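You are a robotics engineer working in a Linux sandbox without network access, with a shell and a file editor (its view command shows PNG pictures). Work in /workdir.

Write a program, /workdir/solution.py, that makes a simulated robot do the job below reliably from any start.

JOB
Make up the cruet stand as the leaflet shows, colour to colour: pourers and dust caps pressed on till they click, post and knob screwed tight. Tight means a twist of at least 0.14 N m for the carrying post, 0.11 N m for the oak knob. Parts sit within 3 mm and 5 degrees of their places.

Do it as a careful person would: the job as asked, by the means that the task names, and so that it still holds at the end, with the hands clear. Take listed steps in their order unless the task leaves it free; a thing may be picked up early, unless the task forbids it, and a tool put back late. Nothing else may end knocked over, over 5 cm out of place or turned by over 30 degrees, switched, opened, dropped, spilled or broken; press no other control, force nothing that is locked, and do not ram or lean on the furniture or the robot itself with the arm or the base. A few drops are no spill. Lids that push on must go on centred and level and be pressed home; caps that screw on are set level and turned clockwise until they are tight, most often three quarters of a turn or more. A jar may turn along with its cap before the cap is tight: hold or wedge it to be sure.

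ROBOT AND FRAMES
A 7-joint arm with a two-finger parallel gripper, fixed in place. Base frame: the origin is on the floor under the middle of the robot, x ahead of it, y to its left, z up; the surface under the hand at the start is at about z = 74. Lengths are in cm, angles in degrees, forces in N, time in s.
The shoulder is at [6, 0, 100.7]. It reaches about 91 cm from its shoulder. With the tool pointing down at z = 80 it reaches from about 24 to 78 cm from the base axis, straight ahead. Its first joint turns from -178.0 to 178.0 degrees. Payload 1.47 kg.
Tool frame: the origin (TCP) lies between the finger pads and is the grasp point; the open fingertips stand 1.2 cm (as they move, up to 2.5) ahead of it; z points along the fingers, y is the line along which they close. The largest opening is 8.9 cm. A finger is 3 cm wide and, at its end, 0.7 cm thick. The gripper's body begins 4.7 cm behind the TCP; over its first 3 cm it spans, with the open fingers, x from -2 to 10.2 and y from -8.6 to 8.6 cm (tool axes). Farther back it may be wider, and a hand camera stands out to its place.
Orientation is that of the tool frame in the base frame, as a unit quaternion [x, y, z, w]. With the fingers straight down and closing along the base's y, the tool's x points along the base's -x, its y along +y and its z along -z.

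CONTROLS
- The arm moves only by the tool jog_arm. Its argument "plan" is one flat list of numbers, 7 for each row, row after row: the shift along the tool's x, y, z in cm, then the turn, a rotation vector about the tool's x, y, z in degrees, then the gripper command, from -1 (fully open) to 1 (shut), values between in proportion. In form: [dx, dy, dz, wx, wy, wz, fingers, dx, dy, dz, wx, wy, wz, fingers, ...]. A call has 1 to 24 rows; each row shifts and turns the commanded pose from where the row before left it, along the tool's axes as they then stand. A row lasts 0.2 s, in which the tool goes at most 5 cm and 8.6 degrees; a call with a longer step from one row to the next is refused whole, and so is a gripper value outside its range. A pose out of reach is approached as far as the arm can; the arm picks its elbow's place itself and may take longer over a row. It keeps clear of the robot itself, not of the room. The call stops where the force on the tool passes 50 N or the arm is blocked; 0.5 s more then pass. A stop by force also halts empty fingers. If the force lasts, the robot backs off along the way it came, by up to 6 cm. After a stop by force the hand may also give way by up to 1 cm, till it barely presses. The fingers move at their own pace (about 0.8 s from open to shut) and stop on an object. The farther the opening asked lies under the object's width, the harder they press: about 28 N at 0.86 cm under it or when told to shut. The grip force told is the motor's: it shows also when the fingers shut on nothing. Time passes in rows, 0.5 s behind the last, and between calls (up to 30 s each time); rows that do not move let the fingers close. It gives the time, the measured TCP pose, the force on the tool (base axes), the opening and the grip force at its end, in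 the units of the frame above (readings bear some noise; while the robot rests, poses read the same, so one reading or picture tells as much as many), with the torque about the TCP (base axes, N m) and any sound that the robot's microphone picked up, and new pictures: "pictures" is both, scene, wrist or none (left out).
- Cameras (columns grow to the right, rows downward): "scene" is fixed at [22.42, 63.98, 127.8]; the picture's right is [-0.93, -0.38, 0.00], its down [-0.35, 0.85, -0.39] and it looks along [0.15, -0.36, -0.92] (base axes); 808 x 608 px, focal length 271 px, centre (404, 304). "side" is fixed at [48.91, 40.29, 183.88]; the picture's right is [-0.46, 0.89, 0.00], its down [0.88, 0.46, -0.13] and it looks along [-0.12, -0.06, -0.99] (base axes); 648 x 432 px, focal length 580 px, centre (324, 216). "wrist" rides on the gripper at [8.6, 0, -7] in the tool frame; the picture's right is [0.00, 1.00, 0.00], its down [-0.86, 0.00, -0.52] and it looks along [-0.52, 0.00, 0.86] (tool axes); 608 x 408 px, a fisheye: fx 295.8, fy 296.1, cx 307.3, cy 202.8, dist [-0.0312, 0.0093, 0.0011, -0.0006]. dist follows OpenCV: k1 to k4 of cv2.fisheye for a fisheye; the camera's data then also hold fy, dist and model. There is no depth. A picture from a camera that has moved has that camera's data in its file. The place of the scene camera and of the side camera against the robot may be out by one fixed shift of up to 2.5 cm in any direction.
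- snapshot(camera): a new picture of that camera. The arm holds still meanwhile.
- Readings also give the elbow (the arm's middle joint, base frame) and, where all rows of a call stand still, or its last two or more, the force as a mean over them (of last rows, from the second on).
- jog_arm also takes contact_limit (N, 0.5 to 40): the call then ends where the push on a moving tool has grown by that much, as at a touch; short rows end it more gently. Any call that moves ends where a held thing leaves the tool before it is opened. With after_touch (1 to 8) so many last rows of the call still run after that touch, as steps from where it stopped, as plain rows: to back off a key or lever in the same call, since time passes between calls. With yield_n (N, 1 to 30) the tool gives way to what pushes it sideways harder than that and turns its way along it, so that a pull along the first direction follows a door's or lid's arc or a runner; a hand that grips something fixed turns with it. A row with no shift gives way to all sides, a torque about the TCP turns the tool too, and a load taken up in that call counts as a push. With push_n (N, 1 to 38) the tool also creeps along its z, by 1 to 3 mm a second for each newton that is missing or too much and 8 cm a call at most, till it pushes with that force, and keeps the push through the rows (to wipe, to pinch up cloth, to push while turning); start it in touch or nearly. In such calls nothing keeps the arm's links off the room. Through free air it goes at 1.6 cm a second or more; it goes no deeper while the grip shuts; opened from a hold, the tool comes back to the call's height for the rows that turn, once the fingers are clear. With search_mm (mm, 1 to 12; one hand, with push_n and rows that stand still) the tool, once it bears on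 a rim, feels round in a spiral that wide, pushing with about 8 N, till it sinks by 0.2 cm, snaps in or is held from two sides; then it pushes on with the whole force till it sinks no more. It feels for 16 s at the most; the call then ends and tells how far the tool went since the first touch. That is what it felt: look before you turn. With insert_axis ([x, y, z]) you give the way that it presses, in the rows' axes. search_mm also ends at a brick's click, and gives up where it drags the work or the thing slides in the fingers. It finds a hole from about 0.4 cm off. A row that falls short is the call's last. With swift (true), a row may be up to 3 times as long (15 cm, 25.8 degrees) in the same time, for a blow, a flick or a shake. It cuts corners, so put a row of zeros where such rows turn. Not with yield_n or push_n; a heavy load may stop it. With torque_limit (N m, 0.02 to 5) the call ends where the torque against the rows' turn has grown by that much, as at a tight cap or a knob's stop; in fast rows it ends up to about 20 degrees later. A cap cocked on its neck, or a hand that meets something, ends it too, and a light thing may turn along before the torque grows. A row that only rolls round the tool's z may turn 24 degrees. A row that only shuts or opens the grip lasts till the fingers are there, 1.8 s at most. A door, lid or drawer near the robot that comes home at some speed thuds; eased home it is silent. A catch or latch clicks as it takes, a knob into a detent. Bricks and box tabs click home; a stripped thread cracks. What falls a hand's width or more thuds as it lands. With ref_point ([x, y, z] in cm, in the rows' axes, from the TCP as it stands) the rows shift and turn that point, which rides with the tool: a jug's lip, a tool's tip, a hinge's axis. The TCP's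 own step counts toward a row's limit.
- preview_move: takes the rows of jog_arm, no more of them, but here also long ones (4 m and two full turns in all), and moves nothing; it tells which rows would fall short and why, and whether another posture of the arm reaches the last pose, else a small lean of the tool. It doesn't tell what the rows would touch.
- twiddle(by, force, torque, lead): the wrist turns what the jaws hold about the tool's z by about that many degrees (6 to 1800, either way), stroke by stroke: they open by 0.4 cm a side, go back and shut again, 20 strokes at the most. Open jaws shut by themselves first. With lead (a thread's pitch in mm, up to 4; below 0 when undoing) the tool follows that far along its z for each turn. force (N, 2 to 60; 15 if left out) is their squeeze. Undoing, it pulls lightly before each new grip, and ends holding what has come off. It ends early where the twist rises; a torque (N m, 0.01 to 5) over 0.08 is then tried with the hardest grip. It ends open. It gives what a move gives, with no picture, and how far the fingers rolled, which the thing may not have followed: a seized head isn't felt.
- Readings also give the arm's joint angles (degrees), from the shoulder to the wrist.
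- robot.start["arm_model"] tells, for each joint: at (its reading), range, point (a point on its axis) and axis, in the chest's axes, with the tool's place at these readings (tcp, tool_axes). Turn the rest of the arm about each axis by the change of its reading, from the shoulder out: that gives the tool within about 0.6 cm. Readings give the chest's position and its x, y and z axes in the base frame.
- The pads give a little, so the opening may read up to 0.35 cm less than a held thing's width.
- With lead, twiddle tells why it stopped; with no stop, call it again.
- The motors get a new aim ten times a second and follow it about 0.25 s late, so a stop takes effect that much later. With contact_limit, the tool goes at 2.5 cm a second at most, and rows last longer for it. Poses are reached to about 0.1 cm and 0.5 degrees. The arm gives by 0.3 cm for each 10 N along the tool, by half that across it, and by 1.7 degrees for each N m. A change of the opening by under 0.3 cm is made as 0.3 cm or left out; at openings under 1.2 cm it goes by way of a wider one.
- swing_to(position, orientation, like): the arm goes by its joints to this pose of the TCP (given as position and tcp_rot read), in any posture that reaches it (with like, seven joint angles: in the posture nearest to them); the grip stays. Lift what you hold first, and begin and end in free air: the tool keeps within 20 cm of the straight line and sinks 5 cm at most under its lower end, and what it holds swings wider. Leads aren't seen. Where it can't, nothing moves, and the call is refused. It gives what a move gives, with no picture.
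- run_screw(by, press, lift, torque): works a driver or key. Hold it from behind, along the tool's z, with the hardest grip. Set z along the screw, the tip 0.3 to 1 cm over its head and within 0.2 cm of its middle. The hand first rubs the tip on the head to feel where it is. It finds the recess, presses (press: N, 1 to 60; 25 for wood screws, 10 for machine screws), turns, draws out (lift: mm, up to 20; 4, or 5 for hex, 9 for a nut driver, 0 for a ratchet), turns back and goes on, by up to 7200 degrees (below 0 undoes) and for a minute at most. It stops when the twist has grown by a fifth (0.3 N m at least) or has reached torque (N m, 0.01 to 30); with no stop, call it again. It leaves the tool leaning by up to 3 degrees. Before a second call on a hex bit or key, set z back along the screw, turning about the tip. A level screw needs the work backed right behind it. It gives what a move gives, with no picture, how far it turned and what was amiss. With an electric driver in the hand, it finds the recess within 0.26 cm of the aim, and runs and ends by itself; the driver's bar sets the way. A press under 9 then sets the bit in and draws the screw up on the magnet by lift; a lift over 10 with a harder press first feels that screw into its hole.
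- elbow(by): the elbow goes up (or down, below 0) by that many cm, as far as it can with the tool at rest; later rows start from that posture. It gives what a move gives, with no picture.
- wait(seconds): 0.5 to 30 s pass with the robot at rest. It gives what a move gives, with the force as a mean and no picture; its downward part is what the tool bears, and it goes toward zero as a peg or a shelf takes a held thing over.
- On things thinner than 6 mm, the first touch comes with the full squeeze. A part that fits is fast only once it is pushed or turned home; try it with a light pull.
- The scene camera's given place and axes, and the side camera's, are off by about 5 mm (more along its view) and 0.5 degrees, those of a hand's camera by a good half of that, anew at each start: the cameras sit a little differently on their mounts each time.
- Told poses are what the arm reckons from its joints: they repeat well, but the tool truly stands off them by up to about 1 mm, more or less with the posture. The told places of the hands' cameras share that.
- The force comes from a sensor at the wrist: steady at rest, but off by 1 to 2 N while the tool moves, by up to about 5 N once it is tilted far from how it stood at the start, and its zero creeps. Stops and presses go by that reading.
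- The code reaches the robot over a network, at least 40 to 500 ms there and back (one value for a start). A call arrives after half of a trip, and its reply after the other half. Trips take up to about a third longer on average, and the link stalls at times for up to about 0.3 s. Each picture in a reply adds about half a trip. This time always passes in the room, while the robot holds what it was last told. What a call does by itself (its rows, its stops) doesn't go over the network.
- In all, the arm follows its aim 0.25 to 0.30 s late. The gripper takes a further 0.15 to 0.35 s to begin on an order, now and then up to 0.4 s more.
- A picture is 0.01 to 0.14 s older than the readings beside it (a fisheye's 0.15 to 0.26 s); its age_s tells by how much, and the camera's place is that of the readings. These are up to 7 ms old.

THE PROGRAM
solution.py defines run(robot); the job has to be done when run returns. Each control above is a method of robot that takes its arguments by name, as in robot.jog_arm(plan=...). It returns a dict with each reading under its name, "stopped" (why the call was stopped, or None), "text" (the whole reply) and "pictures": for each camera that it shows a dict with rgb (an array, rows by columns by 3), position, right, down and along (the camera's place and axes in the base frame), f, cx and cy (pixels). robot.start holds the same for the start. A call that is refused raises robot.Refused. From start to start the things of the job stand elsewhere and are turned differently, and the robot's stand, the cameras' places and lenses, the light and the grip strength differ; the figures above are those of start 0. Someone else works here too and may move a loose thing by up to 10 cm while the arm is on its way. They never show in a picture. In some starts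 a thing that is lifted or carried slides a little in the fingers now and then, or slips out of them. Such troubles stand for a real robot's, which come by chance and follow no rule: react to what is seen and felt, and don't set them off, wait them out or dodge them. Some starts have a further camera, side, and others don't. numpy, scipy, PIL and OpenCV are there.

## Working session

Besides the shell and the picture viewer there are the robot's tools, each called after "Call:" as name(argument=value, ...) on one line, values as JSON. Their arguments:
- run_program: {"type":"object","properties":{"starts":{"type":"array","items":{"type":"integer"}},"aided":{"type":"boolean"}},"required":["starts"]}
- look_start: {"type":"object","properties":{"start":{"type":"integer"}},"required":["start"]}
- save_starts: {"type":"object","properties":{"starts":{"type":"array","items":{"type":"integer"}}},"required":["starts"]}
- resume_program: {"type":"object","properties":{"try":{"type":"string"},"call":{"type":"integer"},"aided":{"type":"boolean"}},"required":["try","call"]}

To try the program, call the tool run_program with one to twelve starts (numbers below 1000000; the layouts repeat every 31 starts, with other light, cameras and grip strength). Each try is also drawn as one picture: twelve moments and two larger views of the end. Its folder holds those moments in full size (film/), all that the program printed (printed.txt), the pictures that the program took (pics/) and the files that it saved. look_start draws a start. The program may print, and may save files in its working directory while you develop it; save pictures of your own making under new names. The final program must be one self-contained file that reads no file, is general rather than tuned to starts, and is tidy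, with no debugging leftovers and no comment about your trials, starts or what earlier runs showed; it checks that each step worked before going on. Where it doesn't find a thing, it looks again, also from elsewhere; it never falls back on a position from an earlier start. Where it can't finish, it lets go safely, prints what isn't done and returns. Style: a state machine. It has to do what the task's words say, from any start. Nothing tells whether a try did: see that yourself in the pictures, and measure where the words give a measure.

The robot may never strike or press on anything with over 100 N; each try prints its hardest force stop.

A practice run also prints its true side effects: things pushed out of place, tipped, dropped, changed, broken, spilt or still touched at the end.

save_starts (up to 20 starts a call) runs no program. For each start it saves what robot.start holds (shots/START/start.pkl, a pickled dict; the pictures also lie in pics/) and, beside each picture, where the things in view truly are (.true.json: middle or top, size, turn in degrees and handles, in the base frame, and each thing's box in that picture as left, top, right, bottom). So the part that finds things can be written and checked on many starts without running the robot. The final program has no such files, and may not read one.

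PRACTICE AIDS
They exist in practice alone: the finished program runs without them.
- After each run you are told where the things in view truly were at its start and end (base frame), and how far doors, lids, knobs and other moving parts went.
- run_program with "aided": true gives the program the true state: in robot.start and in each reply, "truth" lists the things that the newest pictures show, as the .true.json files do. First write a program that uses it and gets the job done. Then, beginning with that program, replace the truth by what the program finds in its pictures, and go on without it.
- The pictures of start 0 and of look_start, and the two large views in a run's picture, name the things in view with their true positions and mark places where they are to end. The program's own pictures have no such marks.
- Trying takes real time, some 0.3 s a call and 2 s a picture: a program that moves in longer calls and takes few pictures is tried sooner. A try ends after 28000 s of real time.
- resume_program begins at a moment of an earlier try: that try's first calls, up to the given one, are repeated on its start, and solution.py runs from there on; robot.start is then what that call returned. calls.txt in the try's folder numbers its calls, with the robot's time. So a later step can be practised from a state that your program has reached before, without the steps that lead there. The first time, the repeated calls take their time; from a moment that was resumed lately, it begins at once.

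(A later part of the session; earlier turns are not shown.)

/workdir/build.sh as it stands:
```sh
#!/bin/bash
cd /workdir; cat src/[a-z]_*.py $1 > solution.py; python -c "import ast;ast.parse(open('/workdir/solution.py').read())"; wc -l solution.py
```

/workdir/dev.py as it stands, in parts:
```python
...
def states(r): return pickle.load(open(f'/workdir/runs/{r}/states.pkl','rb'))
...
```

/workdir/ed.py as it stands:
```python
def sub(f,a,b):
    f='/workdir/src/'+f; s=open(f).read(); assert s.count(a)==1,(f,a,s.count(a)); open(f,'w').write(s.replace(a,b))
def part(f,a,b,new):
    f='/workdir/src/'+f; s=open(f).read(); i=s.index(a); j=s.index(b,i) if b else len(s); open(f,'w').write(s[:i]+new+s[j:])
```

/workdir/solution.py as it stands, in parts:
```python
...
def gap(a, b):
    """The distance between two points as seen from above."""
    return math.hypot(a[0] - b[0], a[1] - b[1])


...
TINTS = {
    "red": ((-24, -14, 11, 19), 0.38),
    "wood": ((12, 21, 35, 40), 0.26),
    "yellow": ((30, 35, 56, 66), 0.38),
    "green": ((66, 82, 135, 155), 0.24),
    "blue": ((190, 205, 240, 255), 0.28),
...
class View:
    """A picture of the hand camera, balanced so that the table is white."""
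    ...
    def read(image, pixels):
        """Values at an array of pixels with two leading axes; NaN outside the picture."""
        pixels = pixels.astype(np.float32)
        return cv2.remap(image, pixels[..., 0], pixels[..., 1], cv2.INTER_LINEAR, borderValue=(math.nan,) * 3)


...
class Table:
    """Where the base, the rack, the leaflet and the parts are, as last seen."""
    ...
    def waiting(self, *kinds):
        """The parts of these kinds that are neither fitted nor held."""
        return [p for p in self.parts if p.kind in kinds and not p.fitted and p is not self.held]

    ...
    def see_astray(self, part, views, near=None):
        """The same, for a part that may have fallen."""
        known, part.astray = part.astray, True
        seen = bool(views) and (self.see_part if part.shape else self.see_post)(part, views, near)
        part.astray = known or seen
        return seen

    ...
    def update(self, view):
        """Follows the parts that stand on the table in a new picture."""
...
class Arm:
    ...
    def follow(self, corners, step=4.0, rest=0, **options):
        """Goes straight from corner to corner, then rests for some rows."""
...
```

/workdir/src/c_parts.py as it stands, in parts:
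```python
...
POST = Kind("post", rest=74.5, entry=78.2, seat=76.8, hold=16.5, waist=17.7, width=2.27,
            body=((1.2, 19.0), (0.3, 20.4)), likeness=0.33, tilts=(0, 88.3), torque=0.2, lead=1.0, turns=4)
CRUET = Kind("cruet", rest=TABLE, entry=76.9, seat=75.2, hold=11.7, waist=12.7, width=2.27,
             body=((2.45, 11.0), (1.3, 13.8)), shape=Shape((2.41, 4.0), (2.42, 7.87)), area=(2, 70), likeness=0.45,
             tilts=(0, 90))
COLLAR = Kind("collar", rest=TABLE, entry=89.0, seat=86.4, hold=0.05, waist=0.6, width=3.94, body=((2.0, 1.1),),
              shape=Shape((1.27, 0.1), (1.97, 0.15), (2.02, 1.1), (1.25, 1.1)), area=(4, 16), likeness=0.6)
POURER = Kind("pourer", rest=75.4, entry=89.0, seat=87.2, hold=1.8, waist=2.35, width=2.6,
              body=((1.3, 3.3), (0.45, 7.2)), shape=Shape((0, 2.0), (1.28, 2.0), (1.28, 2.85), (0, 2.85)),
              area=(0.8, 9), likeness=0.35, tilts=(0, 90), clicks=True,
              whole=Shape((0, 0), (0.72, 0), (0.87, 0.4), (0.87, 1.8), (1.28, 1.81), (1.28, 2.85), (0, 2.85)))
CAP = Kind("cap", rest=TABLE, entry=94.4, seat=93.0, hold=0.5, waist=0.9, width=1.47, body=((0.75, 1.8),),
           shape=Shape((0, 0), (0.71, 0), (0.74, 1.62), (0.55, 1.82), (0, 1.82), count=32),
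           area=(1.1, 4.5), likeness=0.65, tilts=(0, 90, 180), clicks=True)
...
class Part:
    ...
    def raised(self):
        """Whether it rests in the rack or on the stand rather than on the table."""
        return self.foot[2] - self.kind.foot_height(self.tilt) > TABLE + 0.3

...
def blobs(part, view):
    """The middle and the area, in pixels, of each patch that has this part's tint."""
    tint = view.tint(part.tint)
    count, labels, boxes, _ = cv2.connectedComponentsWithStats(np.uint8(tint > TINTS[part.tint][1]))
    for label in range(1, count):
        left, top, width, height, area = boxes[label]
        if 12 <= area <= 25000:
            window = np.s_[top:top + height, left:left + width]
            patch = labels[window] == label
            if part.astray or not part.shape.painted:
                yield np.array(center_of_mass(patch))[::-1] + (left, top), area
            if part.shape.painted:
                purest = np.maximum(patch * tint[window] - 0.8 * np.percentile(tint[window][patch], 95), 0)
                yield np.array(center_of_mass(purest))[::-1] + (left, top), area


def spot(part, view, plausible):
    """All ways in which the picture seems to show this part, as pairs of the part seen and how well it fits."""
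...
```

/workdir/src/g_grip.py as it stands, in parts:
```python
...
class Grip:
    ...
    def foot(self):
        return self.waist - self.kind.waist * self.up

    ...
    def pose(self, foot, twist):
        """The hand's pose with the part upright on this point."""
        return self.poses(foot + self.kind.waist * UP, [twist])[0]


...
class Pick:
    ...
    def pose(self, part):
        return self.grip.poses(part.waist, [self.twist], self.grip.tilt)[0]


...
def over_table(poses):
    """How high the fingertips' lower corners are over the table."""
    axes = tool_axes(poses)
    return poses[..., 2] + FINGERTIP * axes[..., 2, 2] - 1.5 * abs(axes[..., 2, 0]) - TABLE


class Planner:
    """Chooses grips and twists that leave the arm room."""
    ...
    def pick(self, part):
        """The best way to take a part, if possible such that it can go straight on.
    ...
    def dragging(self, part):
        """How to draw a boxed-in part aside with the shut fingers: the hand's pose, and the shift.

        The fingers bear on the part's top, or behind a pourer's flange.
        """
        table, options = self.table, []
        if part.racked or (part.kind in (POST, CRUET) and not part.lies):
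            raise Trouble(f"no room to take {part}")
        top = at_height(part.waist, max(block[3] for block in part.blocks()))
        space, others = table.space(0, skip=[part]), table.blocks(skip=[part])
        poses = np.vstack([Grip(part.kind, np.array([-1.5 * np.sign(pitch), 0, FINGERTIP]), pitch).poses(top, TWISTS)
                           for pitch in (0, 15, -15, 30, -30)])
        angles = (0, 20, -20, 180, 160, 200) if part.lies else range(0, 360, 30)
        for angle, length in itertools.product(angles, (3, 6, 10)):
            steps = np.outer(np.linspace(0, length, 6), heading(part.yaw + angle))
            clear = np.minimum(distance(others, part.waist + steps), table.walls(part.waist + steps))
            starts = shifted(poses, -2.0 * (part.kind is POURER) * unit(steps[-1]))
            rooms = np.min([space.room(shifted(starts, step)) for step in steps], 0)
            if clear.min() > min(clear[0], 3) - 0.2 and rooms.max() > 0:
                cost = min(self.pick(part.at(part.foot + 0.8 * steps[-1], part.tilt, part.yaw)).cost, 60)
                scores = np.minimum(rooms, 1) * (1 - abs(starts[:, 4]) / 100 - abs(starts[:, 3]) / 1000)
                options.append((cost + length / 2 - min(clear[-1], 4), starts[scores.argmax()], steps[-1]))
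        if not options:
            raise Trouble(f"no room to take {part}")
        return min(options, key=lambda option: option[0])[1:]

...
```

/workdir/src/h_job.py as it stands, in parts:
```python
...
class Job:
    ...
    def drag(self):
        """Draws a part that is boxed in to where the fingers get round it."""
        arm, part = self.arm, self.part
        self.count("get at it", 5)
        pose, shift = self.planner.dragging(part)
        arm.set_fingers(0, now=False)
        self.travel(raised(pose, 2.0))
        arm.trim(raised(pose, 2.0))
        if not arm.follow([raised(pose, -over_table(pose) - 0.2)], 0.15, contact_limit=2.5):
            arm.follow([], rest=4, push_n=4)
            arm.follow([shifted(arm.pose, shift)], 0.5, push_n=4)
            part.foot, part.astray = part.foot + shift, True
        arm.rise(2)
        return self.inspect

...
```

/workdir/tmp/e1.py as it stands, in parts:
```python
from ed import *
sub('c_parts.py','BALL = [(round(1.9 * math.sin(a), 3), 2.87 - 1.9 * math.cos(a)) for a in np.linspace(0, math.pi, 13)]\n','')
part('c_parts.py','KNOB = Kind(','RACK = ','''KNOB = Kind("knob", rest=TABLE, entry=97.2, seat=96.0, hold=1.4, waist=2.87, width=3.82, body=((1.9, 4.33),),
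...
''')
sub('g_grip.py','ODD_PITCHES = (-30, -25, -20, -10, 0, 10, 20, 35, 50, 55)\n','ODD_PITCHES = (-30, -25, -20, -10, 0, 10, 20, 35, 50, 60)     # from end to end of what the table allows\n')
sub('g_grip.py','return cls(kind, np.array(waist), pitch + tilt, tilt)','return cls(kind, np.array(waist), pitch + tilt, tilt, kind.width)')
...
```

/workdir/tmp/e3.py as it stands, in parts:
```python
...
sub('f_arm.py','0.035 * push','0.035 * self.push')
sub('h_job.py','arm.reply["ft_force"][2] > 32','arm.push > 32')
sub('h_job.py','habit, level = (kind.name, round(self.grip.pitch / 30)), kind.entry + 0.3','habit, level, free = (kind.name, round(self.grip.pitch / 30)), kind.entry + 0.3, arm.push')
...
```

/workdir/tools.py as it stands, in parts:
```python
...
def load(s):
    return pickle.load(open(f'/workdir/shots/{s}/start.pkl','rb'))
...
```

View /workdir/runs/049_start30/film.png

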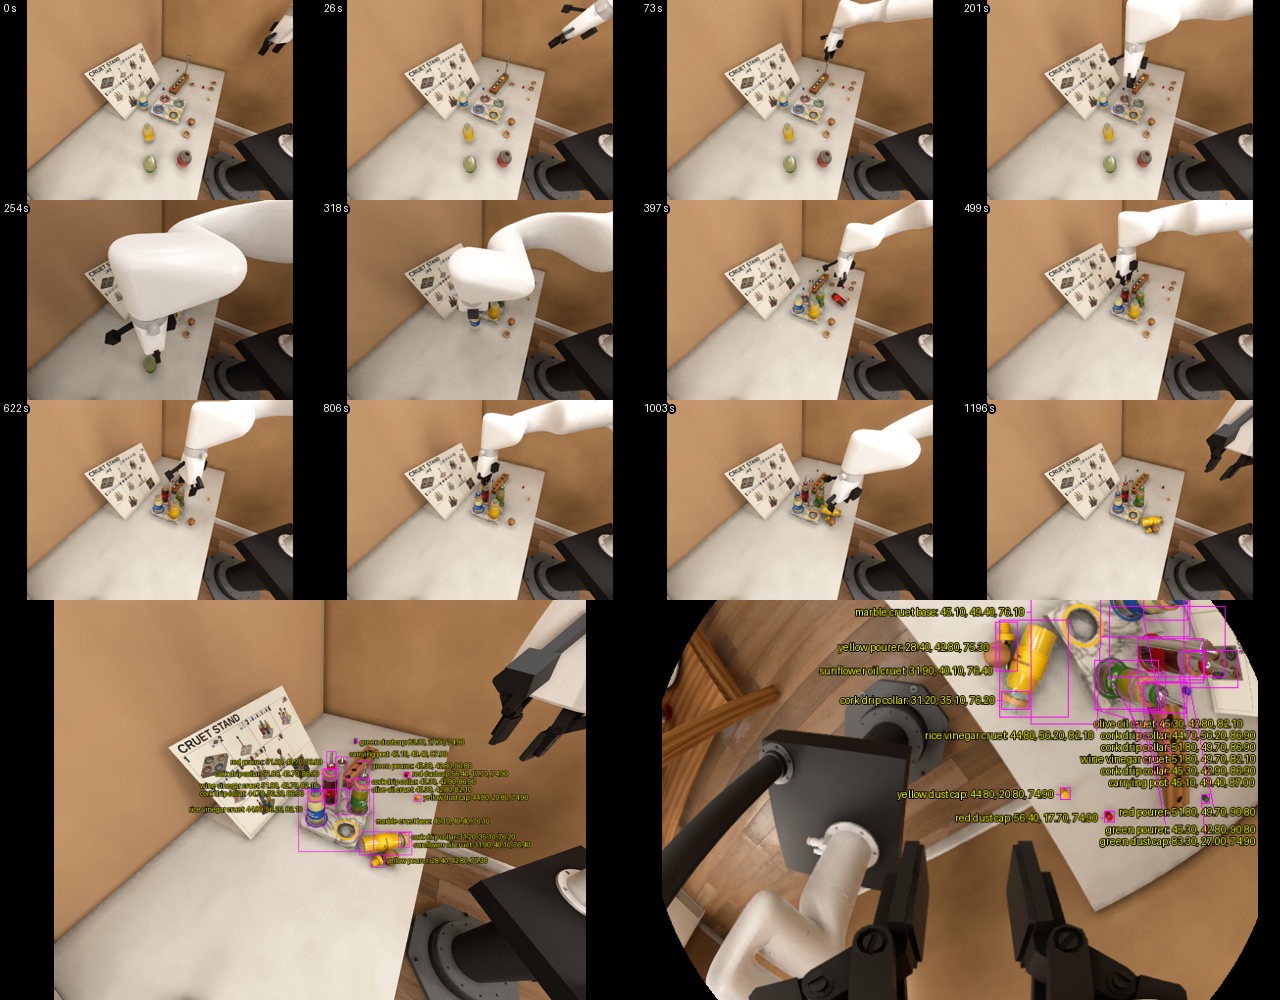

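```bash
cd /workdir && for s in 9 4 1 27; do echo "=== $s"; n=$(grep -n FORCED-SLIP runs/049_start$s/log.txt | tail -1 | cut -d: -f1); tail -n +$n runs/049_start$s/log.txt | sed -E 's/ +/ /g; s/w [0-9.]+ g [0-9.]+ F \[[^]]*\] //' | cut -c1-200 | head -32; done
```

```text
=== 9
t0 FORCED-SLIP collar (green) [11.76 62.12 90.28] place [-3.46 58.21 86.4 ]
t527.9 carry collar (green) EXC !! Slipped() [10.49 63.1 94.53 -4.23 -0.32] [0.7, -0.6, -0.3] 0.0 <thud !! F-0.6 z93.55>
t532.3 slipped>inspect collar (green) q3 15 n7 cpu0 foot [10.5 63.11 74. ] err [ 4.6 2.49 -0.05] tilt 0 !!
t546.3 inspect>search collar (green) q3 -4 n4 cpu0 
t564.8 search>choose collar (green) q3 -11 n8 cpu1 
t564.8 choose>search collar (green) q3 -11 n0 cpu0 
t582.7 search>choose collar (green) q3 6 n8 cpu0 
t582.7 choose>search collar (green) q3 6 n0 cpu0 
t599.3 search>choose collar (green) q3 -10 n8 cpu1 
t599.3 choose>search collar (green) q3 -10 n0 cpu0 
t617.1 search>choose collar (green) q3 5 n8 cpu0 
t617.1 choose>search collar (green) q3 5 n0 cpu0 
t633.8 search>choose collar (green) q3 -5 n8 cpu0 
t633.8 choose>search collar (green) q3 -5 n0 cpu0 
t651.6 search>choose collar (green) q3 3 n8 cpu0 
t651.6 choose>search collar (green) q3 3 n0 cpu0 
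t667.8 search>choose collar (green) q3 -10 n8 cpu0 
t667.8 choose>search collar (green) q3 -10 n0 cpu0 
t667.8 search collar (green) EXC !! Trouble('collar (green): too many goes to find it') [ 32.79 32.37 108.02 -0.07 35.01] [0.6, -0.1, -0.3] 8.84
t670.1 finish>None collar (green) q3 -12 n1 cpu0 
=== 4
t0 FORCED-SLIP cap (blue) [27.09 38.56 96.46] place [28.16 40.65 93. ]
t677.3 carry cap (blue) EXC !! Slipped() [ 27.38 39.2 100.43 10.31 0.15] [-0.4, -0.5, 0.6] 0.0 <thud !! F0.6 z99.44>
t682.3 slipped>inspect cap (blue) q3 1 n7 cpu0 foot [27.4 39.23 74. ] 
t698.1 inspect>choose cap (blue) q3 11 n4 cpu1 foot [26.9 35.57 74.75] T90 Y162 
t706.1 approach>take cap (red) q3 -14 n2 cpu0 pitch 0 twist -30 cost 2.6 foot [20.75 31.56 74. ] err [-0.05 -0.16 0. ] tilt 0
t712.5 take>carry cap (red) q3 -12 n3 cpu0 foot [20.75 31.56 75.95] err [-0.05 -0.16 0.05] tilt 0
t716.7 carry>insert cap (red) q3 -16 n1 cpu0 foot [34.77 47.33 96.45] err [ 0.03 -0.13 0.05] tilt 0 aim [-0.03 0.01] tw -30.0 P 0 <see_held [-0.07 0.05 0. 0.87] [0.6]>
t727.3 insert>press cap (red) q3 -16 n5 cpu0 foot [34.7 47.54 93.15] err [-0. -0.14 0.05] tilt 0 <touch z96.22>
t733.1 press>check cap (red) q3 -15 n4 cpu0 foot [34.75 47.52 93.03] err [-0.04 -0.11 -0.03] tilt 1 <snap F9.9 z96.1>
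t738.7 check>choose cap (red) q3 -15 n4 cpu0 err [-0.07 -0.06 0. ] tilt 0
t743.6 approach>take cap (yellow) q3 -26 n1 cpu0 pitch 12 twist 0 cost 4.4 foot [78.3 23.35 74. ] err [-0. -0.05 0. ] tilt 0
t750.2 take>carry cap (yellow) q3 -24 n3 cpu0 foot [78.39 23.36 75.98] err [0.01 0.04 0.02] tilt 0
t755.8 carry>insert cap (yellow) q3 -23 n1 cpu0 foot [34.85 34.07 96.54] err [ 0.04 0.03 -0.04] tilt 1 aim [0.05 0.03] tw 0.0 P 12 <see_held [ 0.07 -0.02 -0.09 -1.16] [0.59]>
t766.5 insert>press cap (yellow) q3 -23 n5 cpu0 foot [34.94 34.15 93.17] err [-0.04 0.05 0.03] tilt 0 <touch z96.42>
t772.1 press>check cap (yellow) q3 -23 n4 cpu0 foot [34.93 34.24 93.05] err [-0.03 0.06 -0.05] tilt 0 <snap F12.0 z96.3>
t778.3 check>choose cap (yellow) q3 -21 n4 cpu0 err [ 0.07 -0.04 0. ] tilt 0
t778.3 approach>drag cap (blue) q3 -21 n0 cpu0 pitch -30 twist -101 cost inf foot [26.9 35.57 74.75] T90 Y162 
t778.3 drag cap (blue) EXC !! Trouble('no room to take cap (blue)') [ 34.06 33.31 102.16 -0.07 11.75] [-0.8, -0.2, 0.6] 3.29
t781.0 finish>None cap (blue) q3 -19 n1 cpu0 
=== 1
t0 FORCED-SLIP collar (yellow) [ 9.16 63.3 93.42] place [ 1.59 62.84 86.4 ]
t437.2 carry collar (yellow) EXC !! Slipped() [ 7.7 63.2 96.58 -10.3 -0.15] [0.0, -0.4, -0.3] 0.0 <thud !! F-0.2 z95.58>
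t441.6 slipped>inspect collar (yellow) q3 3 n7 cpu0 foot [ 7.7 63.17 74. ] err [-1.6 0.73 2.75] tilt 180 !!
t457.0 inspect>choose collar (yellow) q3 -16 n4 cpu1 foot [ 6.02 63.98 76.81] err [ 0.08 -0.08 -0.06] tilt 180 !!
t462.6 approach>take collar (blue) q3 -14 n1 cpu0 pitch 0 twist 30 cost 2.9 foot [27.09 48.62 74. ] err [ 0.01 -0.02 -0.05] tilt 0
t470.1 take>carry collar (blue) q3 -12 n4 cpu0 foot [27.1 48.62 75.97] err [ 0.01 -0.02 -0.02] tilt 0
t473.8 carry>insert collar (blue) q3 -4 n1 cpu0 foot [10.89 62.39 90.94] err [0.01 0.01 0.01] tilt 0 aim [-0.04 -0. ] tw 20.0 P -0 <see_held [-0.02 -0.06 0.09 0.74] [0.57]>
t482.6 insert>check collar (blue) q3 -5 n4 cpu0 foot [11.06 62.43 86.39] err [ 0.04 -0.03 0.06] tilt 0 <touch z88.95>
t485.6 check>choose collar (blue) q3 -5 n2 cpu0 err [-0.01 0. -0.05] tilt 0 <sits [ 0.01 0.06 -0.11] [0.53]>
t489.1 approach>take collar (red) q3 -12 n1 cpu0 pitch 0 twist 0 cost 2.9 foot [41.76 49.69 74. ] err [ 0.04 -0.09 -0.05] tilt 0
t495.6 take>carry collar (red) q3 -12 n3 cpu0 foot [41.72 49.69 75.98] err [-0.02 0.01 -0.03] tilt 0
t0 FAKE-SLIDE collar (red) 0.65
t499.5 carry>insert collar (red) q3 -0 n1 cpu0 foot [10.74 53.06 91.15] err [-0.05 0.04 -0.6 ] tilt 0 !! aim [-0.1 0.05] tw -10.0 P 0 <see_held [0.06 0.02 0.66 0.2 ] [0.69]>
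t505.8 insert>check collar (red) q3 0 n2 cpu0 foot [10.58 53.09 87.07] err [-0.08 0.02 -0.62] tilt 0 !! <touch z89.0>
t508.6 check>choose collar (red) q3 1 n2 cpu0 err [-0.19 0.09 -0.05] tilt 0 <sits [-0.03 0.07 -0.13] [0.61]>
t512.3 approach>take collar (green) q3 -19 n1 cpu0 pitch 0 twist 0 cost 3.2 foot [49.23 33.66 74. ] err [ 0.07 -0.06 -0.05] tilt 0
t518.7 take>carry collar (green) q3 -17 n3 cpu0 foot [49.22 33.67 76.01] err [-0.02 0.03 0.04] tilt 0
t525.0 carry>insert collar (green) q3 4 n2 cpu0 foot [ 1.34 53.52 90.98] err [-0.03 -0.02 -0.03] tilt 0 aim [ 0.03 -0. ] tw 10.0 P 0 <see_held [0.03 0.01 0.05 0.74] [0.71]>
t531.8 insert>check collar (green) q3 4 n2 cpu0 foot [ 1.33 53.46 86.41] err [-0.03 0.03 0.04] tilt 0 <touch z88.96>
t534.6 check>choose collar (green) q3 5 n2 cpu0 err [ 0. 0.05 -0.05] tilt 0 <sits [-0.02 0.02 -0.11] [0.6]>
t534.6 approach>drag collar (yellow) q3 5 n0 cpu0 pitch 0 twist -130 cost inf foot [ 6.02 63.98 76.81] err [ 0.08 -0.08 -0.06] tilt 180 !!
t534.6 drag collar (yellow) EXC !! Trouble('no room to take collar (yellow)') [ 1.33 53.37 94.98 9.94 -0.16] [-0.4, -0.3, -0.1] 5.79
t538.0 finish>None collar (yellow) q3 4 n1 cpu0 
=== 27
t0 FORCED-SLIP cap (yellow) [42.35 -2.76 95.22] place [38.7 0.61 93. ]
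t954.4 carry cap (yellow) EXC !! Slipped() [ 41.32 -1.68 100.24 90.03 0.08] [-0.5, -0.4, -0.7] 0.0 <thud !! F-0.4 z99.17>
t958.6 slipped>inspect cap (yellow) q3 -5 n7 cpu0 foot [41.33 -1.73 74. ] err [-0.23 0.13 2.8 ] tilt 0 !!
t975.9 inspect>search cap (yellow) q3 7 n5 cpu1 
t994.2 search>inspect cap (yellow) q3 -12 n8 cpu3 foot [35.84 66.04 74.75] T90 Y-145 err [ 5.99 -67.13 2.95] tilt 0 !!
t1007.0 inspect>search cap (yellow) q3 -63 n3 cpu1 
t1027.0 search>choose cap (yellow) q3 -30 n8 cpu3 foot [35.88 66.23 74.75] T90 Y-139 err [ 5.9 -67.24 2.95] tilt 0 !!
t1036.3 approach>inspect cap (yellow) q3 126 n2 cpu0 pitch 50 twist 25 cost 9.5 foot [35.88 66.23 74.75] T90 Y-139 err [ 5.9 -67.24 2.95] tilt 0 !!
t1050.1 inspect>search cap (yellow) q3 -48 n4 cpu1 
t1070.1 search>inspect cap (yellow) q3 -37 n8 cpu3 foot [34.27 66.27 74.75] T90 Y-24 err [ 6.01 -67.5 2.95] tilt 0 !!
t1087.8 inspect>search cap (yellow) q3 -36 n5 cpu1 
t1106.8 search>choose cap (yellow) q3 -36 n8 cpu3 foot [35.89 66.11 74.75] T90 Y-142 err [ 5.92 -67.15 2.95] tilt 0 !!
t1120.3 approach>inspect cap (yellow) q3 45 n4 cpu0 pitch 50 twist 28 cost 9.5 foot [35.89 66.11 74.75] T90 Y-142 err [ 5.92 -67.15 2.95] tilt 0 !!
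t1132.5 inspect>search cap (yellow) q3 -40 n4 cpu1 
t1152.0 search>inspect cap (yellow) q3 -37 n8 cpu3 foot [35.88 66.08 74.75] T90 Y-146 err [ 5.97 -67.18 2.95] tilt 0 !!
t1168.8 inspect>search cap (yellow) q3 -43 n5 cpu1 
t1188.3 search>choose cap (yellow) q3 -36 n8 cpu3 foot [34.25 65.93 74.75] T90 Y-6 err [ 5.96 -67.44 2.95] tilt 0 !!
t1201.4 approach>inspect cap (yellow) q3 24 n4 cpu0 pitch 10 twist 72 cost 37.4 foot [34.25 65.93 74.75] T90 Y-6 err [ 5.96 -67.44 2.95] tilt 0 !!
t1209.8 inspect>search cap (yellow) q3 24 n2 cpu1 
t1229.9 search>inspect cap (yellow) q3 -36 n8 cpu2 foot [35.88 65.94 74.75] T90 Y-148 err [ 5.98 -67.06 2.95] tilt 0 !!
t1247.2 inspect>search cap (yellow) q3 -48 n5 cpu0 
t1247.2 search cap (yellow) EXC !! Trouble('cap (yellow): too many goes to find it') [26.27 60.98 85.87 39.8 29.98] [0.5, -0.9, 0.2] 8.87
t1250.2 finish>None cap (yellow) q3 -46 n1 cpu0 
```

View /workdir/runs/049_start9/film.png

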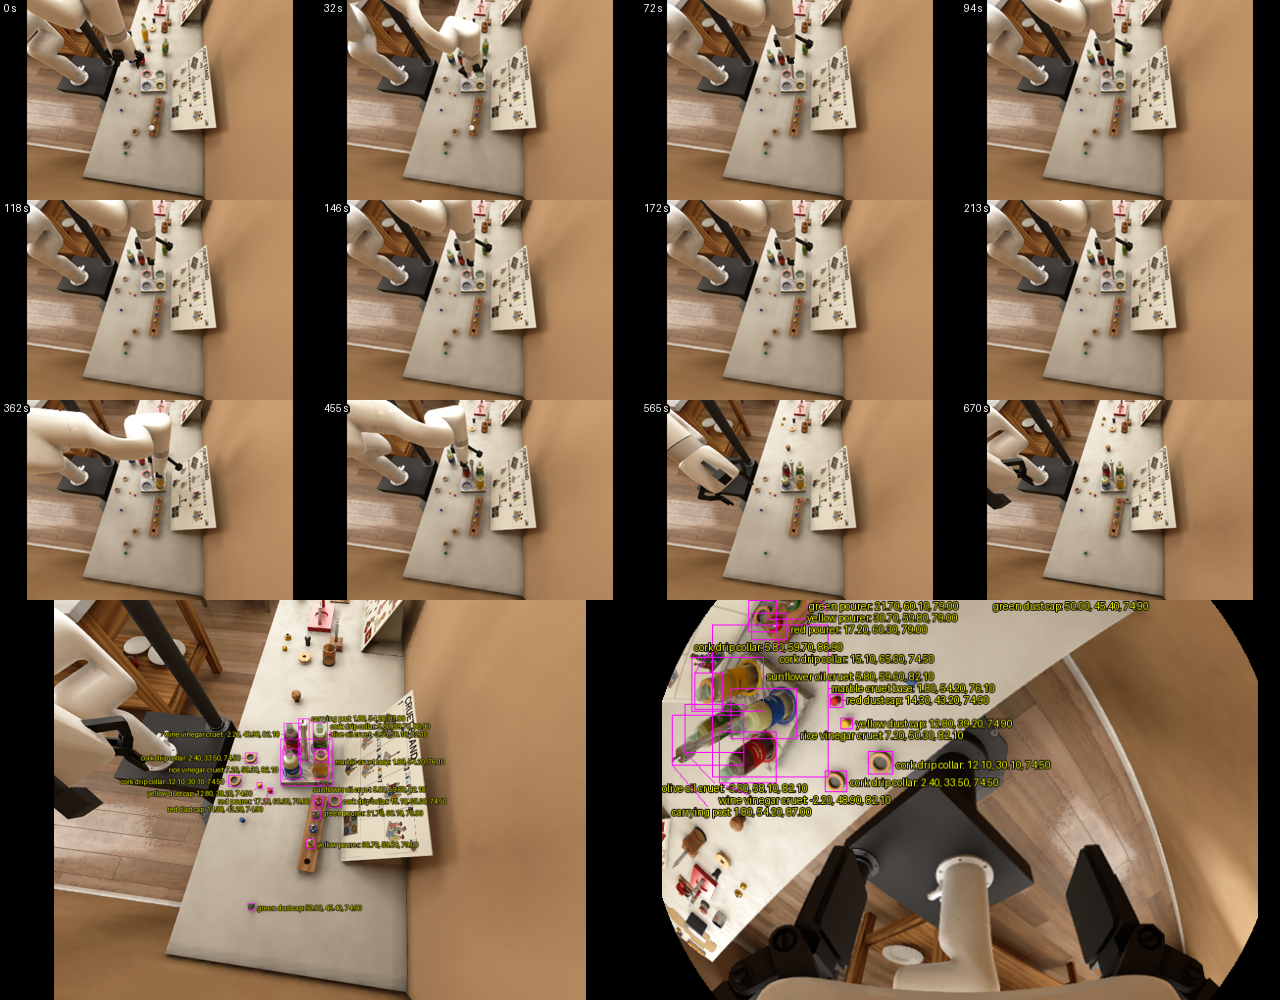

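```bash
cd /workdir && cat p resume.py ed.py; ls runs/049_start9 runs/049_start9/pics | head -20; grep -nE "pict|wrist" runs/049_start9/calls.txt | tail -60 | cut -c1-120 | head -30
```

```text
#!/bin/bash
cd /workdir; PYTHONPATH=/workdir:$PYTHONPATH python "$@"
"""resume.py TRY TIME [state] [extra.py] : builds solution.py that carries on from the state saved at that time"""
import sys,pickle,base64,subprocess
r,t=sys.argv[1],float(sys.argv[2])
S=[s for s in pickle.load(open(f'runs/{r}/states.pkl','rb')) if abs(s['time']-t)<0.06][0]
if len(sys.argv)>3 and sys.argv[3]!='-': S['next']=sys.argv[3]
call=[l.split()[0] for l in open(f'runs/{r}/calls.txt') if l[0].isdigit() and abs(float(l.split()[1])-t)<0.06][-1]
subprocess.run(['./build.sh',' '.join(['dbg.py']+sys.argv[4:])])
open('solution.py','a').write(f'''
def _survey(self):
    import base64
    return _load(self,_pk.loads(base64.b64decode({base64.b64encode(pickle.dumps(S))!r})))
Job.survey=_survey
''')
print('call',call,'next',S['next'])
def sub(f,a,b):
    f='/workdir/src/'+f; s=open(f).read(); assert s.count(a)==1,(f,a,s.count(a)); open(f,'w').write(s.replace(a,b))
def part(f,a,b,new):
    f='/workdir/src/'+f; s=open(f).read(); i=s.index(a); j=s.index(b,i) if b else len(s); open(f,'w').write(s[:i]+new+s[j:])
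runs/049_start9:
calls.txt
film
film.png
log.txt
pics
printed.txt
solution.py
start.pkl
states.pkl

runs/049_start9/pics:
000_scene.json
000_scene.png
000_side.json
000_side.png
000_wrist.json
000_wrist.png
005_wrist.json
005_wrist.png
```

```bash
cd /workdir && awk '$2>525 && $2<570' runs/049_start9/calls.txt | cut -c1-100; ls runs/049_start9/pics | grep png | tail -50 | tr '\n' ' '; cat tmp/pe2.py | head -30
```

```text
227 525.3 s jog_arm
228 526.1 s jog_arm
229 527.9 s jog_arm
230 529.1 s jog_arm
231 530.6 s jog_arm
232 532.3 s jog_arm
233 536.4 s jog_arm
234 539.7 s jog_arm
235 543.0 s jog_arm
236 546.3 s jog_arm
237 550.7 s jog_arm
238 551.7 s swing_to
239 553.9 s jog_arm
240 556.1 s jog_arm
241 558.0 s jog_arm
242 560.5 s jog_arm
243 562.7 s jog_arm
244 564.8 s jog_arm
245 567.1 s jog_arm
246 568.3 s swing_to
248_wrist.png 253_wrist.png 258_wrist.png 259_wrist.png 270_wrist.png 272_wrist.png 273_wrist.png 274_wrist.png 277_wrist.png 278_wrist.png 279_wrist.png 280_wrist.png 281_wrist.png 282_wrist.png 286_wrist.png 287_wrist.png 288_wrist.png 289_wrist.png 290_wrist.png 291_wrist.png 294_wrist.png 295_wrist.png 296_wrist.png 297_wrist.png 299_wrist.png 300_wrist.png 303_wrist.png 304_wrist.png 305_wrist.png 306_wrist.png 307_wrist.png 308_wrist.png 311_wrist.png 312_wrist.png 313_wrist.png 315_wrist.png 316_wrist.png 317_wrist.png 320_wrist.png 321_wrist.png 322_wrist.png 323_wrist.png 324_wrist.png 325_wrist.png 328_wrist.png 329_wrist.png 330_wrist.png 332_wrist.png 333_wrist.png 334_wrist.png import sys; sys.path.insert(0,'/workdir/tmp')
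from pset import *
import dev,time
from multiprocessing import Pool
C=[c for c in cases() if ':' in c['name'] or 'near' not in c['name']]
rp=Table.refine_post; L=[]
def spy(self,*a):
    r=rp(self,*a); L.append(r[0]); return r
Table.refine_post=spy
def job(k):
    c=C[k]; vs=[View(p,c['fix']) for p in c['pics']]; T=c['T']; F,U=c['F'],c['U']; T.first_views=before(c); t0=time.process_time(); L.clear()
    p=T.parts[0]; ok=T.see_post(p,vs,c['near']); dt=time.process_time()-t0
    a=unit(U*[1,1,0]) if U[2]<0.9 else np.array([1.,0,0]); A=np.array([a,np.cross(UP,a),UP])
    e=A@(p.waist-F-17.7*U) if ok else np.full(3,99)
    return f"{c['name']:14s} {np.round(L,2)} {e.round(2)} ang {np.degrees(np.arccos(min(p.up@U,1))):.1f} {dt:.0f}s"+(' BAD' if abs(e).max()>0.6 else '')
ks=[k for k,c in enumerate(C) if len(sys.argv)<2 or any(a in c['name'] for a in sys.argv[1:])]
with Pool(2) as P: print('\n'.join(P.map(job,ks)))
```

```bash
cd /workdir && ls -la runs/049_start9/pics | grep -E "2[3-7][0-9]_" | head -30; cat runs/049_start9/pics/253_wrist.json; python - <<'E'
import cv2,glob,json,numpy as np
fs=sorted(glob.glob('/workdir/runs/049_start9/pics/2[4-8]*_wrist.png'))[:12]
ims=[]
for f in fs:
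    im=cv2.imread(f); cv2.putText(im,f[-13:-10],(5,25),0,0.8,(0,0,255),2); ims.append(im)
cv2.imwrite('/workdir/tmp/m1.png',np.vstack([np.hstack(ims[i:i+3]) for i in range(0,12,3)]))
E
```

```text
-rw-r--r-- 1 agent agent    278 Jan  1  1970 234_wrist.json
-rw-r--r-- 1 agent agent 352268 Jan  1  1970 234_wrist.png
-rw-r--r-- 1 agent agent    274 Jan  1  1970 235_wrist.json
-rw-r--r-- 1 agent agent 348887 Jan  1  1970 235_wrist.png
-rw-r--r-- 1 agent agent    272 Jan  1  1970 239_wrist.json
-rw-r--r-- 1 agent agent 356996 Jan  1  1970 239_wrist.png
-rw-r--r-- 1 agent agent    274 Jan  1  1970 245_wrist.json
-rw-r--r-- 1 agent agent 358449 Jan  1  1970 245_wrist.png
-rw-r--r-- 1 agent agent    272 Jan  1  1970 248_wrist.json
-rw-r--r-- 1 agent agent 328994 Jan  1  1970 248_wrist.png
-rw-r--r-- 1 agent agent    276 Jan  1  1970 253_wrist.json
-rw-r--r-- 1 agent agent 349109 Jan  1  1970 253_wrist.png
-rw-r--r-- 1 agent agent    274 Jan  1  1970 258_wrist.json
-rw-r--r-- 1 agent agent 352641 Jan  1  1970 258_wrist.png
-rw-r--r-- 1 agent agent    276 Jan  1  1970 259_wrist.json
-rw-r--r-- 1 agent agent 318619 Jan  1  1970 259_wrist.png
-rw-r--r-- 1 agent agent    271 Jan  1  1970 270_wrist.json
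-rw-r--r-- 1 agent agent 363803 Jan  1  1970 270_wrist.png
-rw-r--r-- 1 agent agent    272 Jan  1  1970 272_wrist.json
-rw-r--r-- 1 agent agent 366604 Jan  1  1970 272_wrist.png
-rw-r--r-- 1 agent agent    275 Jan  1  1970 273_wrist.json
-rw-r--r-- 1 agent agent 365380 Jan  1  1970 273_wrist.png
-rw-r--r-- 1 agent agent    276 Jan  1  1970 274_wrist.json
-rw-r--r-- 1 agent agent 375070 Jan  1  1970 274_wrist.png
-rw-r--r-- 1 agent agent    273 Jan  1  1970 277_wrist.json
-rw-r--r-- 1 agent agent 342191 Jan  1  1970 277_wrist.png
-rw-r--r-- 1 agent agent    274 Jan  1  1970 278_wrist.json
-rw-r--r-- 1 agent agent 362543 Jan  1  1970 278_wrist.png
-rw-r--r-- 1 agent agent    275 Jan  1  1970 279_wrist.json
-rw-r--r-- 1 agent agent 357957 Jan  1  1970 279_wrist.png
{"position": [7.58, 68.14, 100.68], "right": [0.9845, -0.1757, -0.0021], "down": [-0.149, -0.8412, 0.5199], "along": [-0.0931, -0.5116, -0.8542], "f": 295.8, "cx": 307.3, "cy": 202.8, "fy": 296.1, "dist": [-0.0312, 0.0093, 0.0011, -0.0006], "model": "fisheye", "age_s": 0.219}
```

View /workdir/tmp/m1.png

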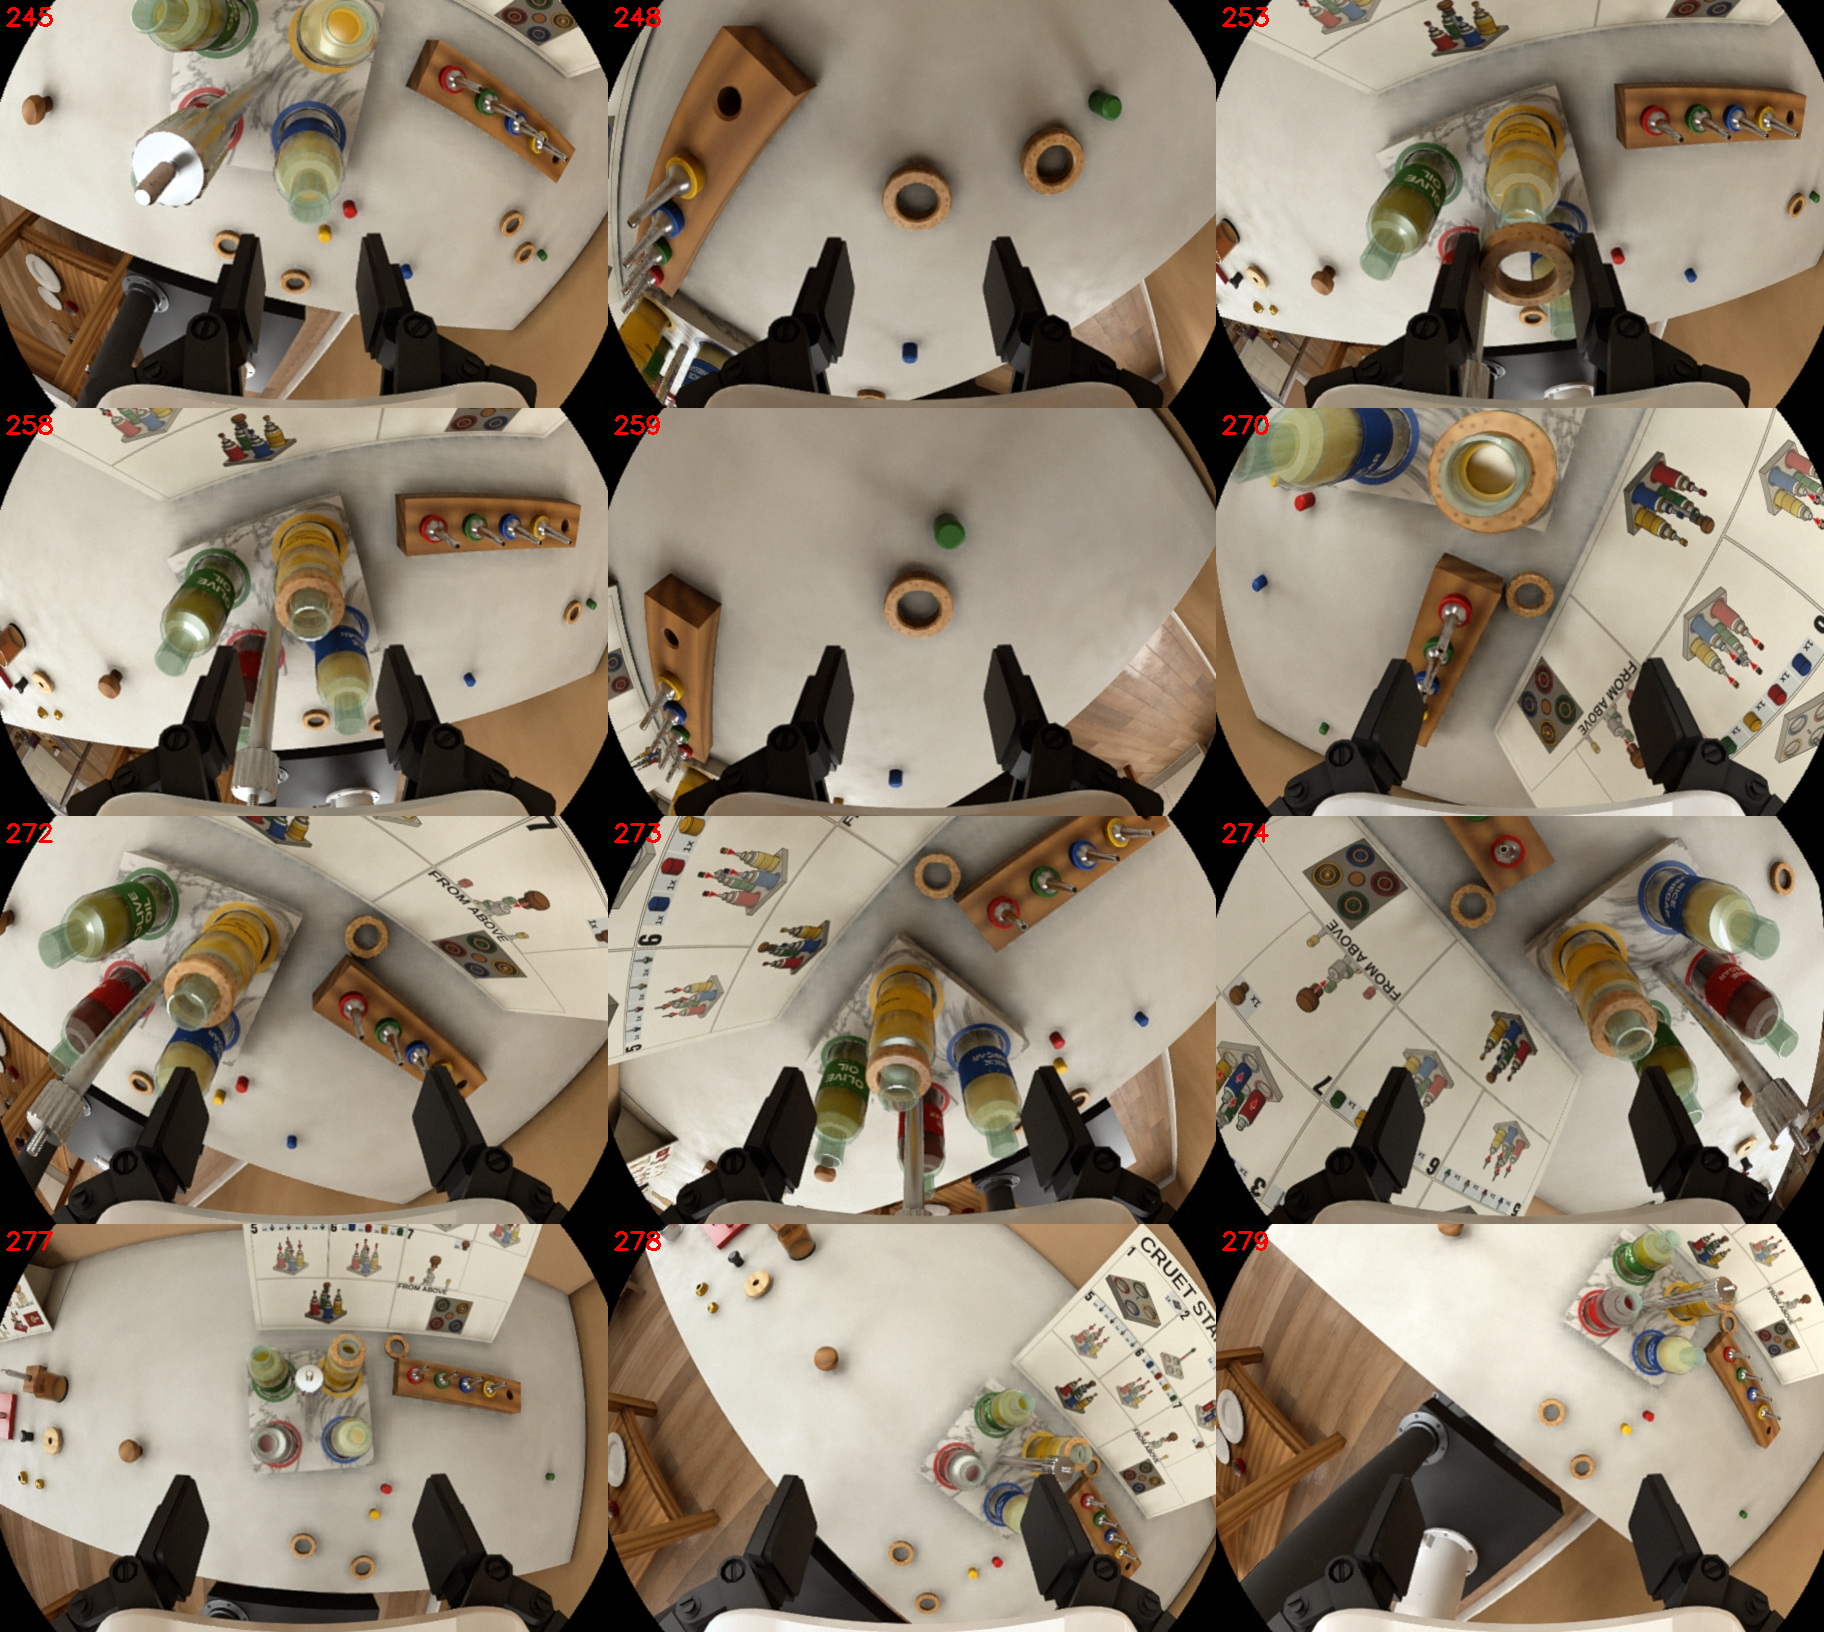

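```bash
cd /workdir && rm -rf tmp/src_v4 && cp -r src tmp/src_v4 && cat > tmp/e50.py <<'E'
from ed import *
sub('c_parts.py','''    count, labels, boxes, _ = cv2.connectedComponentsWithStats(np.uint8(tint > TINTS[part.tint][1]))
''','''    mask = np.uint8(tint > TINTS[part.tint][1])
    if part.kind is COLLAR and part.astray:
        # Where it touches other wood, its hole still tells it apart.
        _, _, holes, middles = cv2.connectedComponentsWithStats(1 - mask)
        yield from zip(middles[1:], 3 * holes[1:, cv2.CC_STAT_AREA])
    count, labels, boxes, _ = cv2.connectedComponentsWithStats(mask)
''')
sub('g_grip.py','''        if part.racked or (part.kind in (POST, CRUET) and not part.lies):''','''        if part.kind in (POST, CRUET, POURER) and not part.lies:''')
sub('g_grip.py','''for pitch in (0, 15, -15, 30, -30)])''','''for pitch in (0, 15, -15, 30, -30, 40, 50)])''')
sub('h_job.py','''        if not arm.follow([raised(pose, -over_table(pose) - 0.2)], 0.15, contact_limit=2.5):
''','''        touched = not arm.follow([raised(pose, -min(over_table(pose) + 0.2, 1.8))], 0.15, contact_limit=2.5)
        if touched and arm.pose[2] < pose[2] + 0.8:
''')
E
./p tmp/e50.py && ./build.sh && cat dev.py | head -30 && cat > tmp/c1.py <<'E'
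import sys,pickle,json,cv2,numpy as np
exec(open('/workdir/solution.py').read())
def pic(f):
    d=json.load(open(f+'.json')); d['rgb']=cv2.imread(f+'.png')[...,::-1]; return d
S=[s for s in pickle.load(open('runs/049_start9/states.pkl','rb')) if abs(s['time']-532.3)<0.06][0]
for names in ((270,272,273,274),(277,278,279,280,281,282)):
    T=Table(); vars(T).update(S['table'])
    for p,d in zip(T.parts,S['parts']): vars(p).update(d)
    p=T.parts[S['part']]
    vs=[View(pic(f'runs/049_start9/pics/{n}_wrist'),S['arm']['fix']) for n in names]
    for v in vs: print([(s.foot.round(1),round(f,2)) for s,f in spot(p,v,lambda pt,fl: gap(pt,(15.1,65.6))<4)])
    print(T.see_astray(p,vs,p.waist),p.foot, Planner(T).pick(p).cost)
    try: print(Planner(T).dragging(p))
    except Trouble as e: print(e)
S=[s for s in pickle.load(open('runs/049_start4/states.pkl','rb')) if abs(s['time']-778.3)<0.06][-1]
T=Table(); vars(T).update(S['table'])
for p,d in zip(T.parts,S['parts']): vars(p).update(d)
for p in T.waiting(CAP):
    print(p,p.foot,p.tilt,p.yaw)
    try: print(Planner(T).dragging(p))
    except Trouble as e: print(e)
E
./p tmp/c1.py
```

```text
1786 solution.py
import glob,os
from tools import *
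for f in sorted(glob.glob('/workdir/src/[a-z]_*.py')): exec(compile(open(f).read(),f,'exec'))
def wrist(run): return sorted(n[:-4] for n in os.listdir(f'/workdir/runs/{run}/pics') if n.endswith('wrist.png'))
def crop(items,k=4,pad=14,size=300,reach=3,tintmap=False):
    view=items[0][0]
    E=[find_edges(*it,reach) for it in items]
    Q=[view.project(e[0]@it[4].T+it[3]) for e,it in zip(E,items)]
    A=np.vstack(Q); c=(A.max(0)+A.min(0))/2; h=(A.max(0)-A.min(0)).max()/2+pad; k=size/2/h
    M=np.array([[k,0,size/2-k*c[0]],[0,k,size/2-k*c[1]]])
    src=np.clip(view.rgb*200,0,255).astype(np.uint8) if not tintmap else np.dstack([np.clip(view.tint(items[0][2])*255,0,255).astype(np.uint8)]*3)
    im=cv2.warpAffine(src,M,(size,size),flags=cv2.INTER_CUBIC)
    for e,q in zip(E,Q):
        for p in q: cv2.circle(im,tuple(np.round(p*k+M[:,2]).astype(int)),1,(255,0,255),-1)
        for p in e[2][e[3]]: cv2.circle(im,tuple(np.round(p*k+M[:,2]).astype(int)),1,(0,255,255),-1)
    return im
def runs(*pre): return sorted((os.path.basename(d) for p in pre for d in glob.glob(f'/workdir/runs/{p}_*')),key=lambda r:int(r.split('start')[1]))
def num(r): return int(r.split('start')[1])
def tr(r):
    f=f'/workdir/runs/{r}/truth.json'
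    L=truth(num(r)%31)+(json.load(open(f)) if os.path.exists(f) else []); out=[]
    for t in L:
        if not any(t['name']==o['name'] and np.abs(np.subtract(t['centre'],o['centre'])).max()<0.3 for o in out): out.append(t)
    return out
def tbase(T):
    b=[t for t in T if 'base' in t['name']][0]; return np.array([*b['centre'][:2],b['yaw']])
np.set_printoptions(suppress=True,linewidth=200)
FIX=pickle.load(open('/workdir/fixes.pkl','rb'))
def views(r): return [View(pic(r,n),FIX[r]) for n in wrist(r) if n[:3]!='000']
CR={'olive oil cruet':'green','rice vinegar cruet':'blue','wine vinegar cruet':'red','sunflower oil cruet':'yellow'}
[(array([15.2, 65.6, 74. ]), np.float64(0.85)), (array([14. , 64.9, 76.9]), np.float64(0.27))]
[(array([15.1, 65.7, 74. ]), np.float64(0.85)), (array([14.4, 66. , 76.9]), np.float64(0.43))]
[(array([15.2, 65.7, 74. ]), np.float64(0.87)), (array([15.4, 66. , 76.9]), np.float64(0.34))]
[(array([15.2, 65.7, 74. ]), np.float64(0.76)), (array([15.4, 65.2, 76.9]), np.float64(0.37))]
True [15.17767043 65.67281303 74.        ] 9.825491756052395
(array([15.67465507, 66.30206295, 77.90304313, 30.        , 15.        ]), array([3., 0., 0.]))
[(array([15.1, 65.6, 74. ]), np.float64(0.86)), (array([14.3, 64.6, 76.9]), np.float64(0.66))]
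[]
[(array([15.1, 65.7, 74. ]), np.float64(0.71)), (array([13.6, 64. , 76.9]), np.float64(0.6))]
[]
[]
[(array([15.3, 65.6, 74. ]), np.float64(0.76)), (array([16.1, 64.3, 76.9]), np.float64(0.6))]
True [15.18361334 65.66079826 74.        ] 9.855193600916389
(array([15.68067026, 66.28999109, 77.90304313, 30.        , 15.        ]), array([3., 0., 0.]))
cap (blue) [26.89686949 35.57028296 74.75      ] 90 161.7155547229932
no room to take cap (blue)
cap (green) [44.83521662 35.92265498 74.75      ] 90 83.55063701139444
(array([ 44.96554241,  36.85633133,  78.41506351, -10.        ,
        30.        ]), array([ 2.34304636, -9.72163226,  0.        ]))
```

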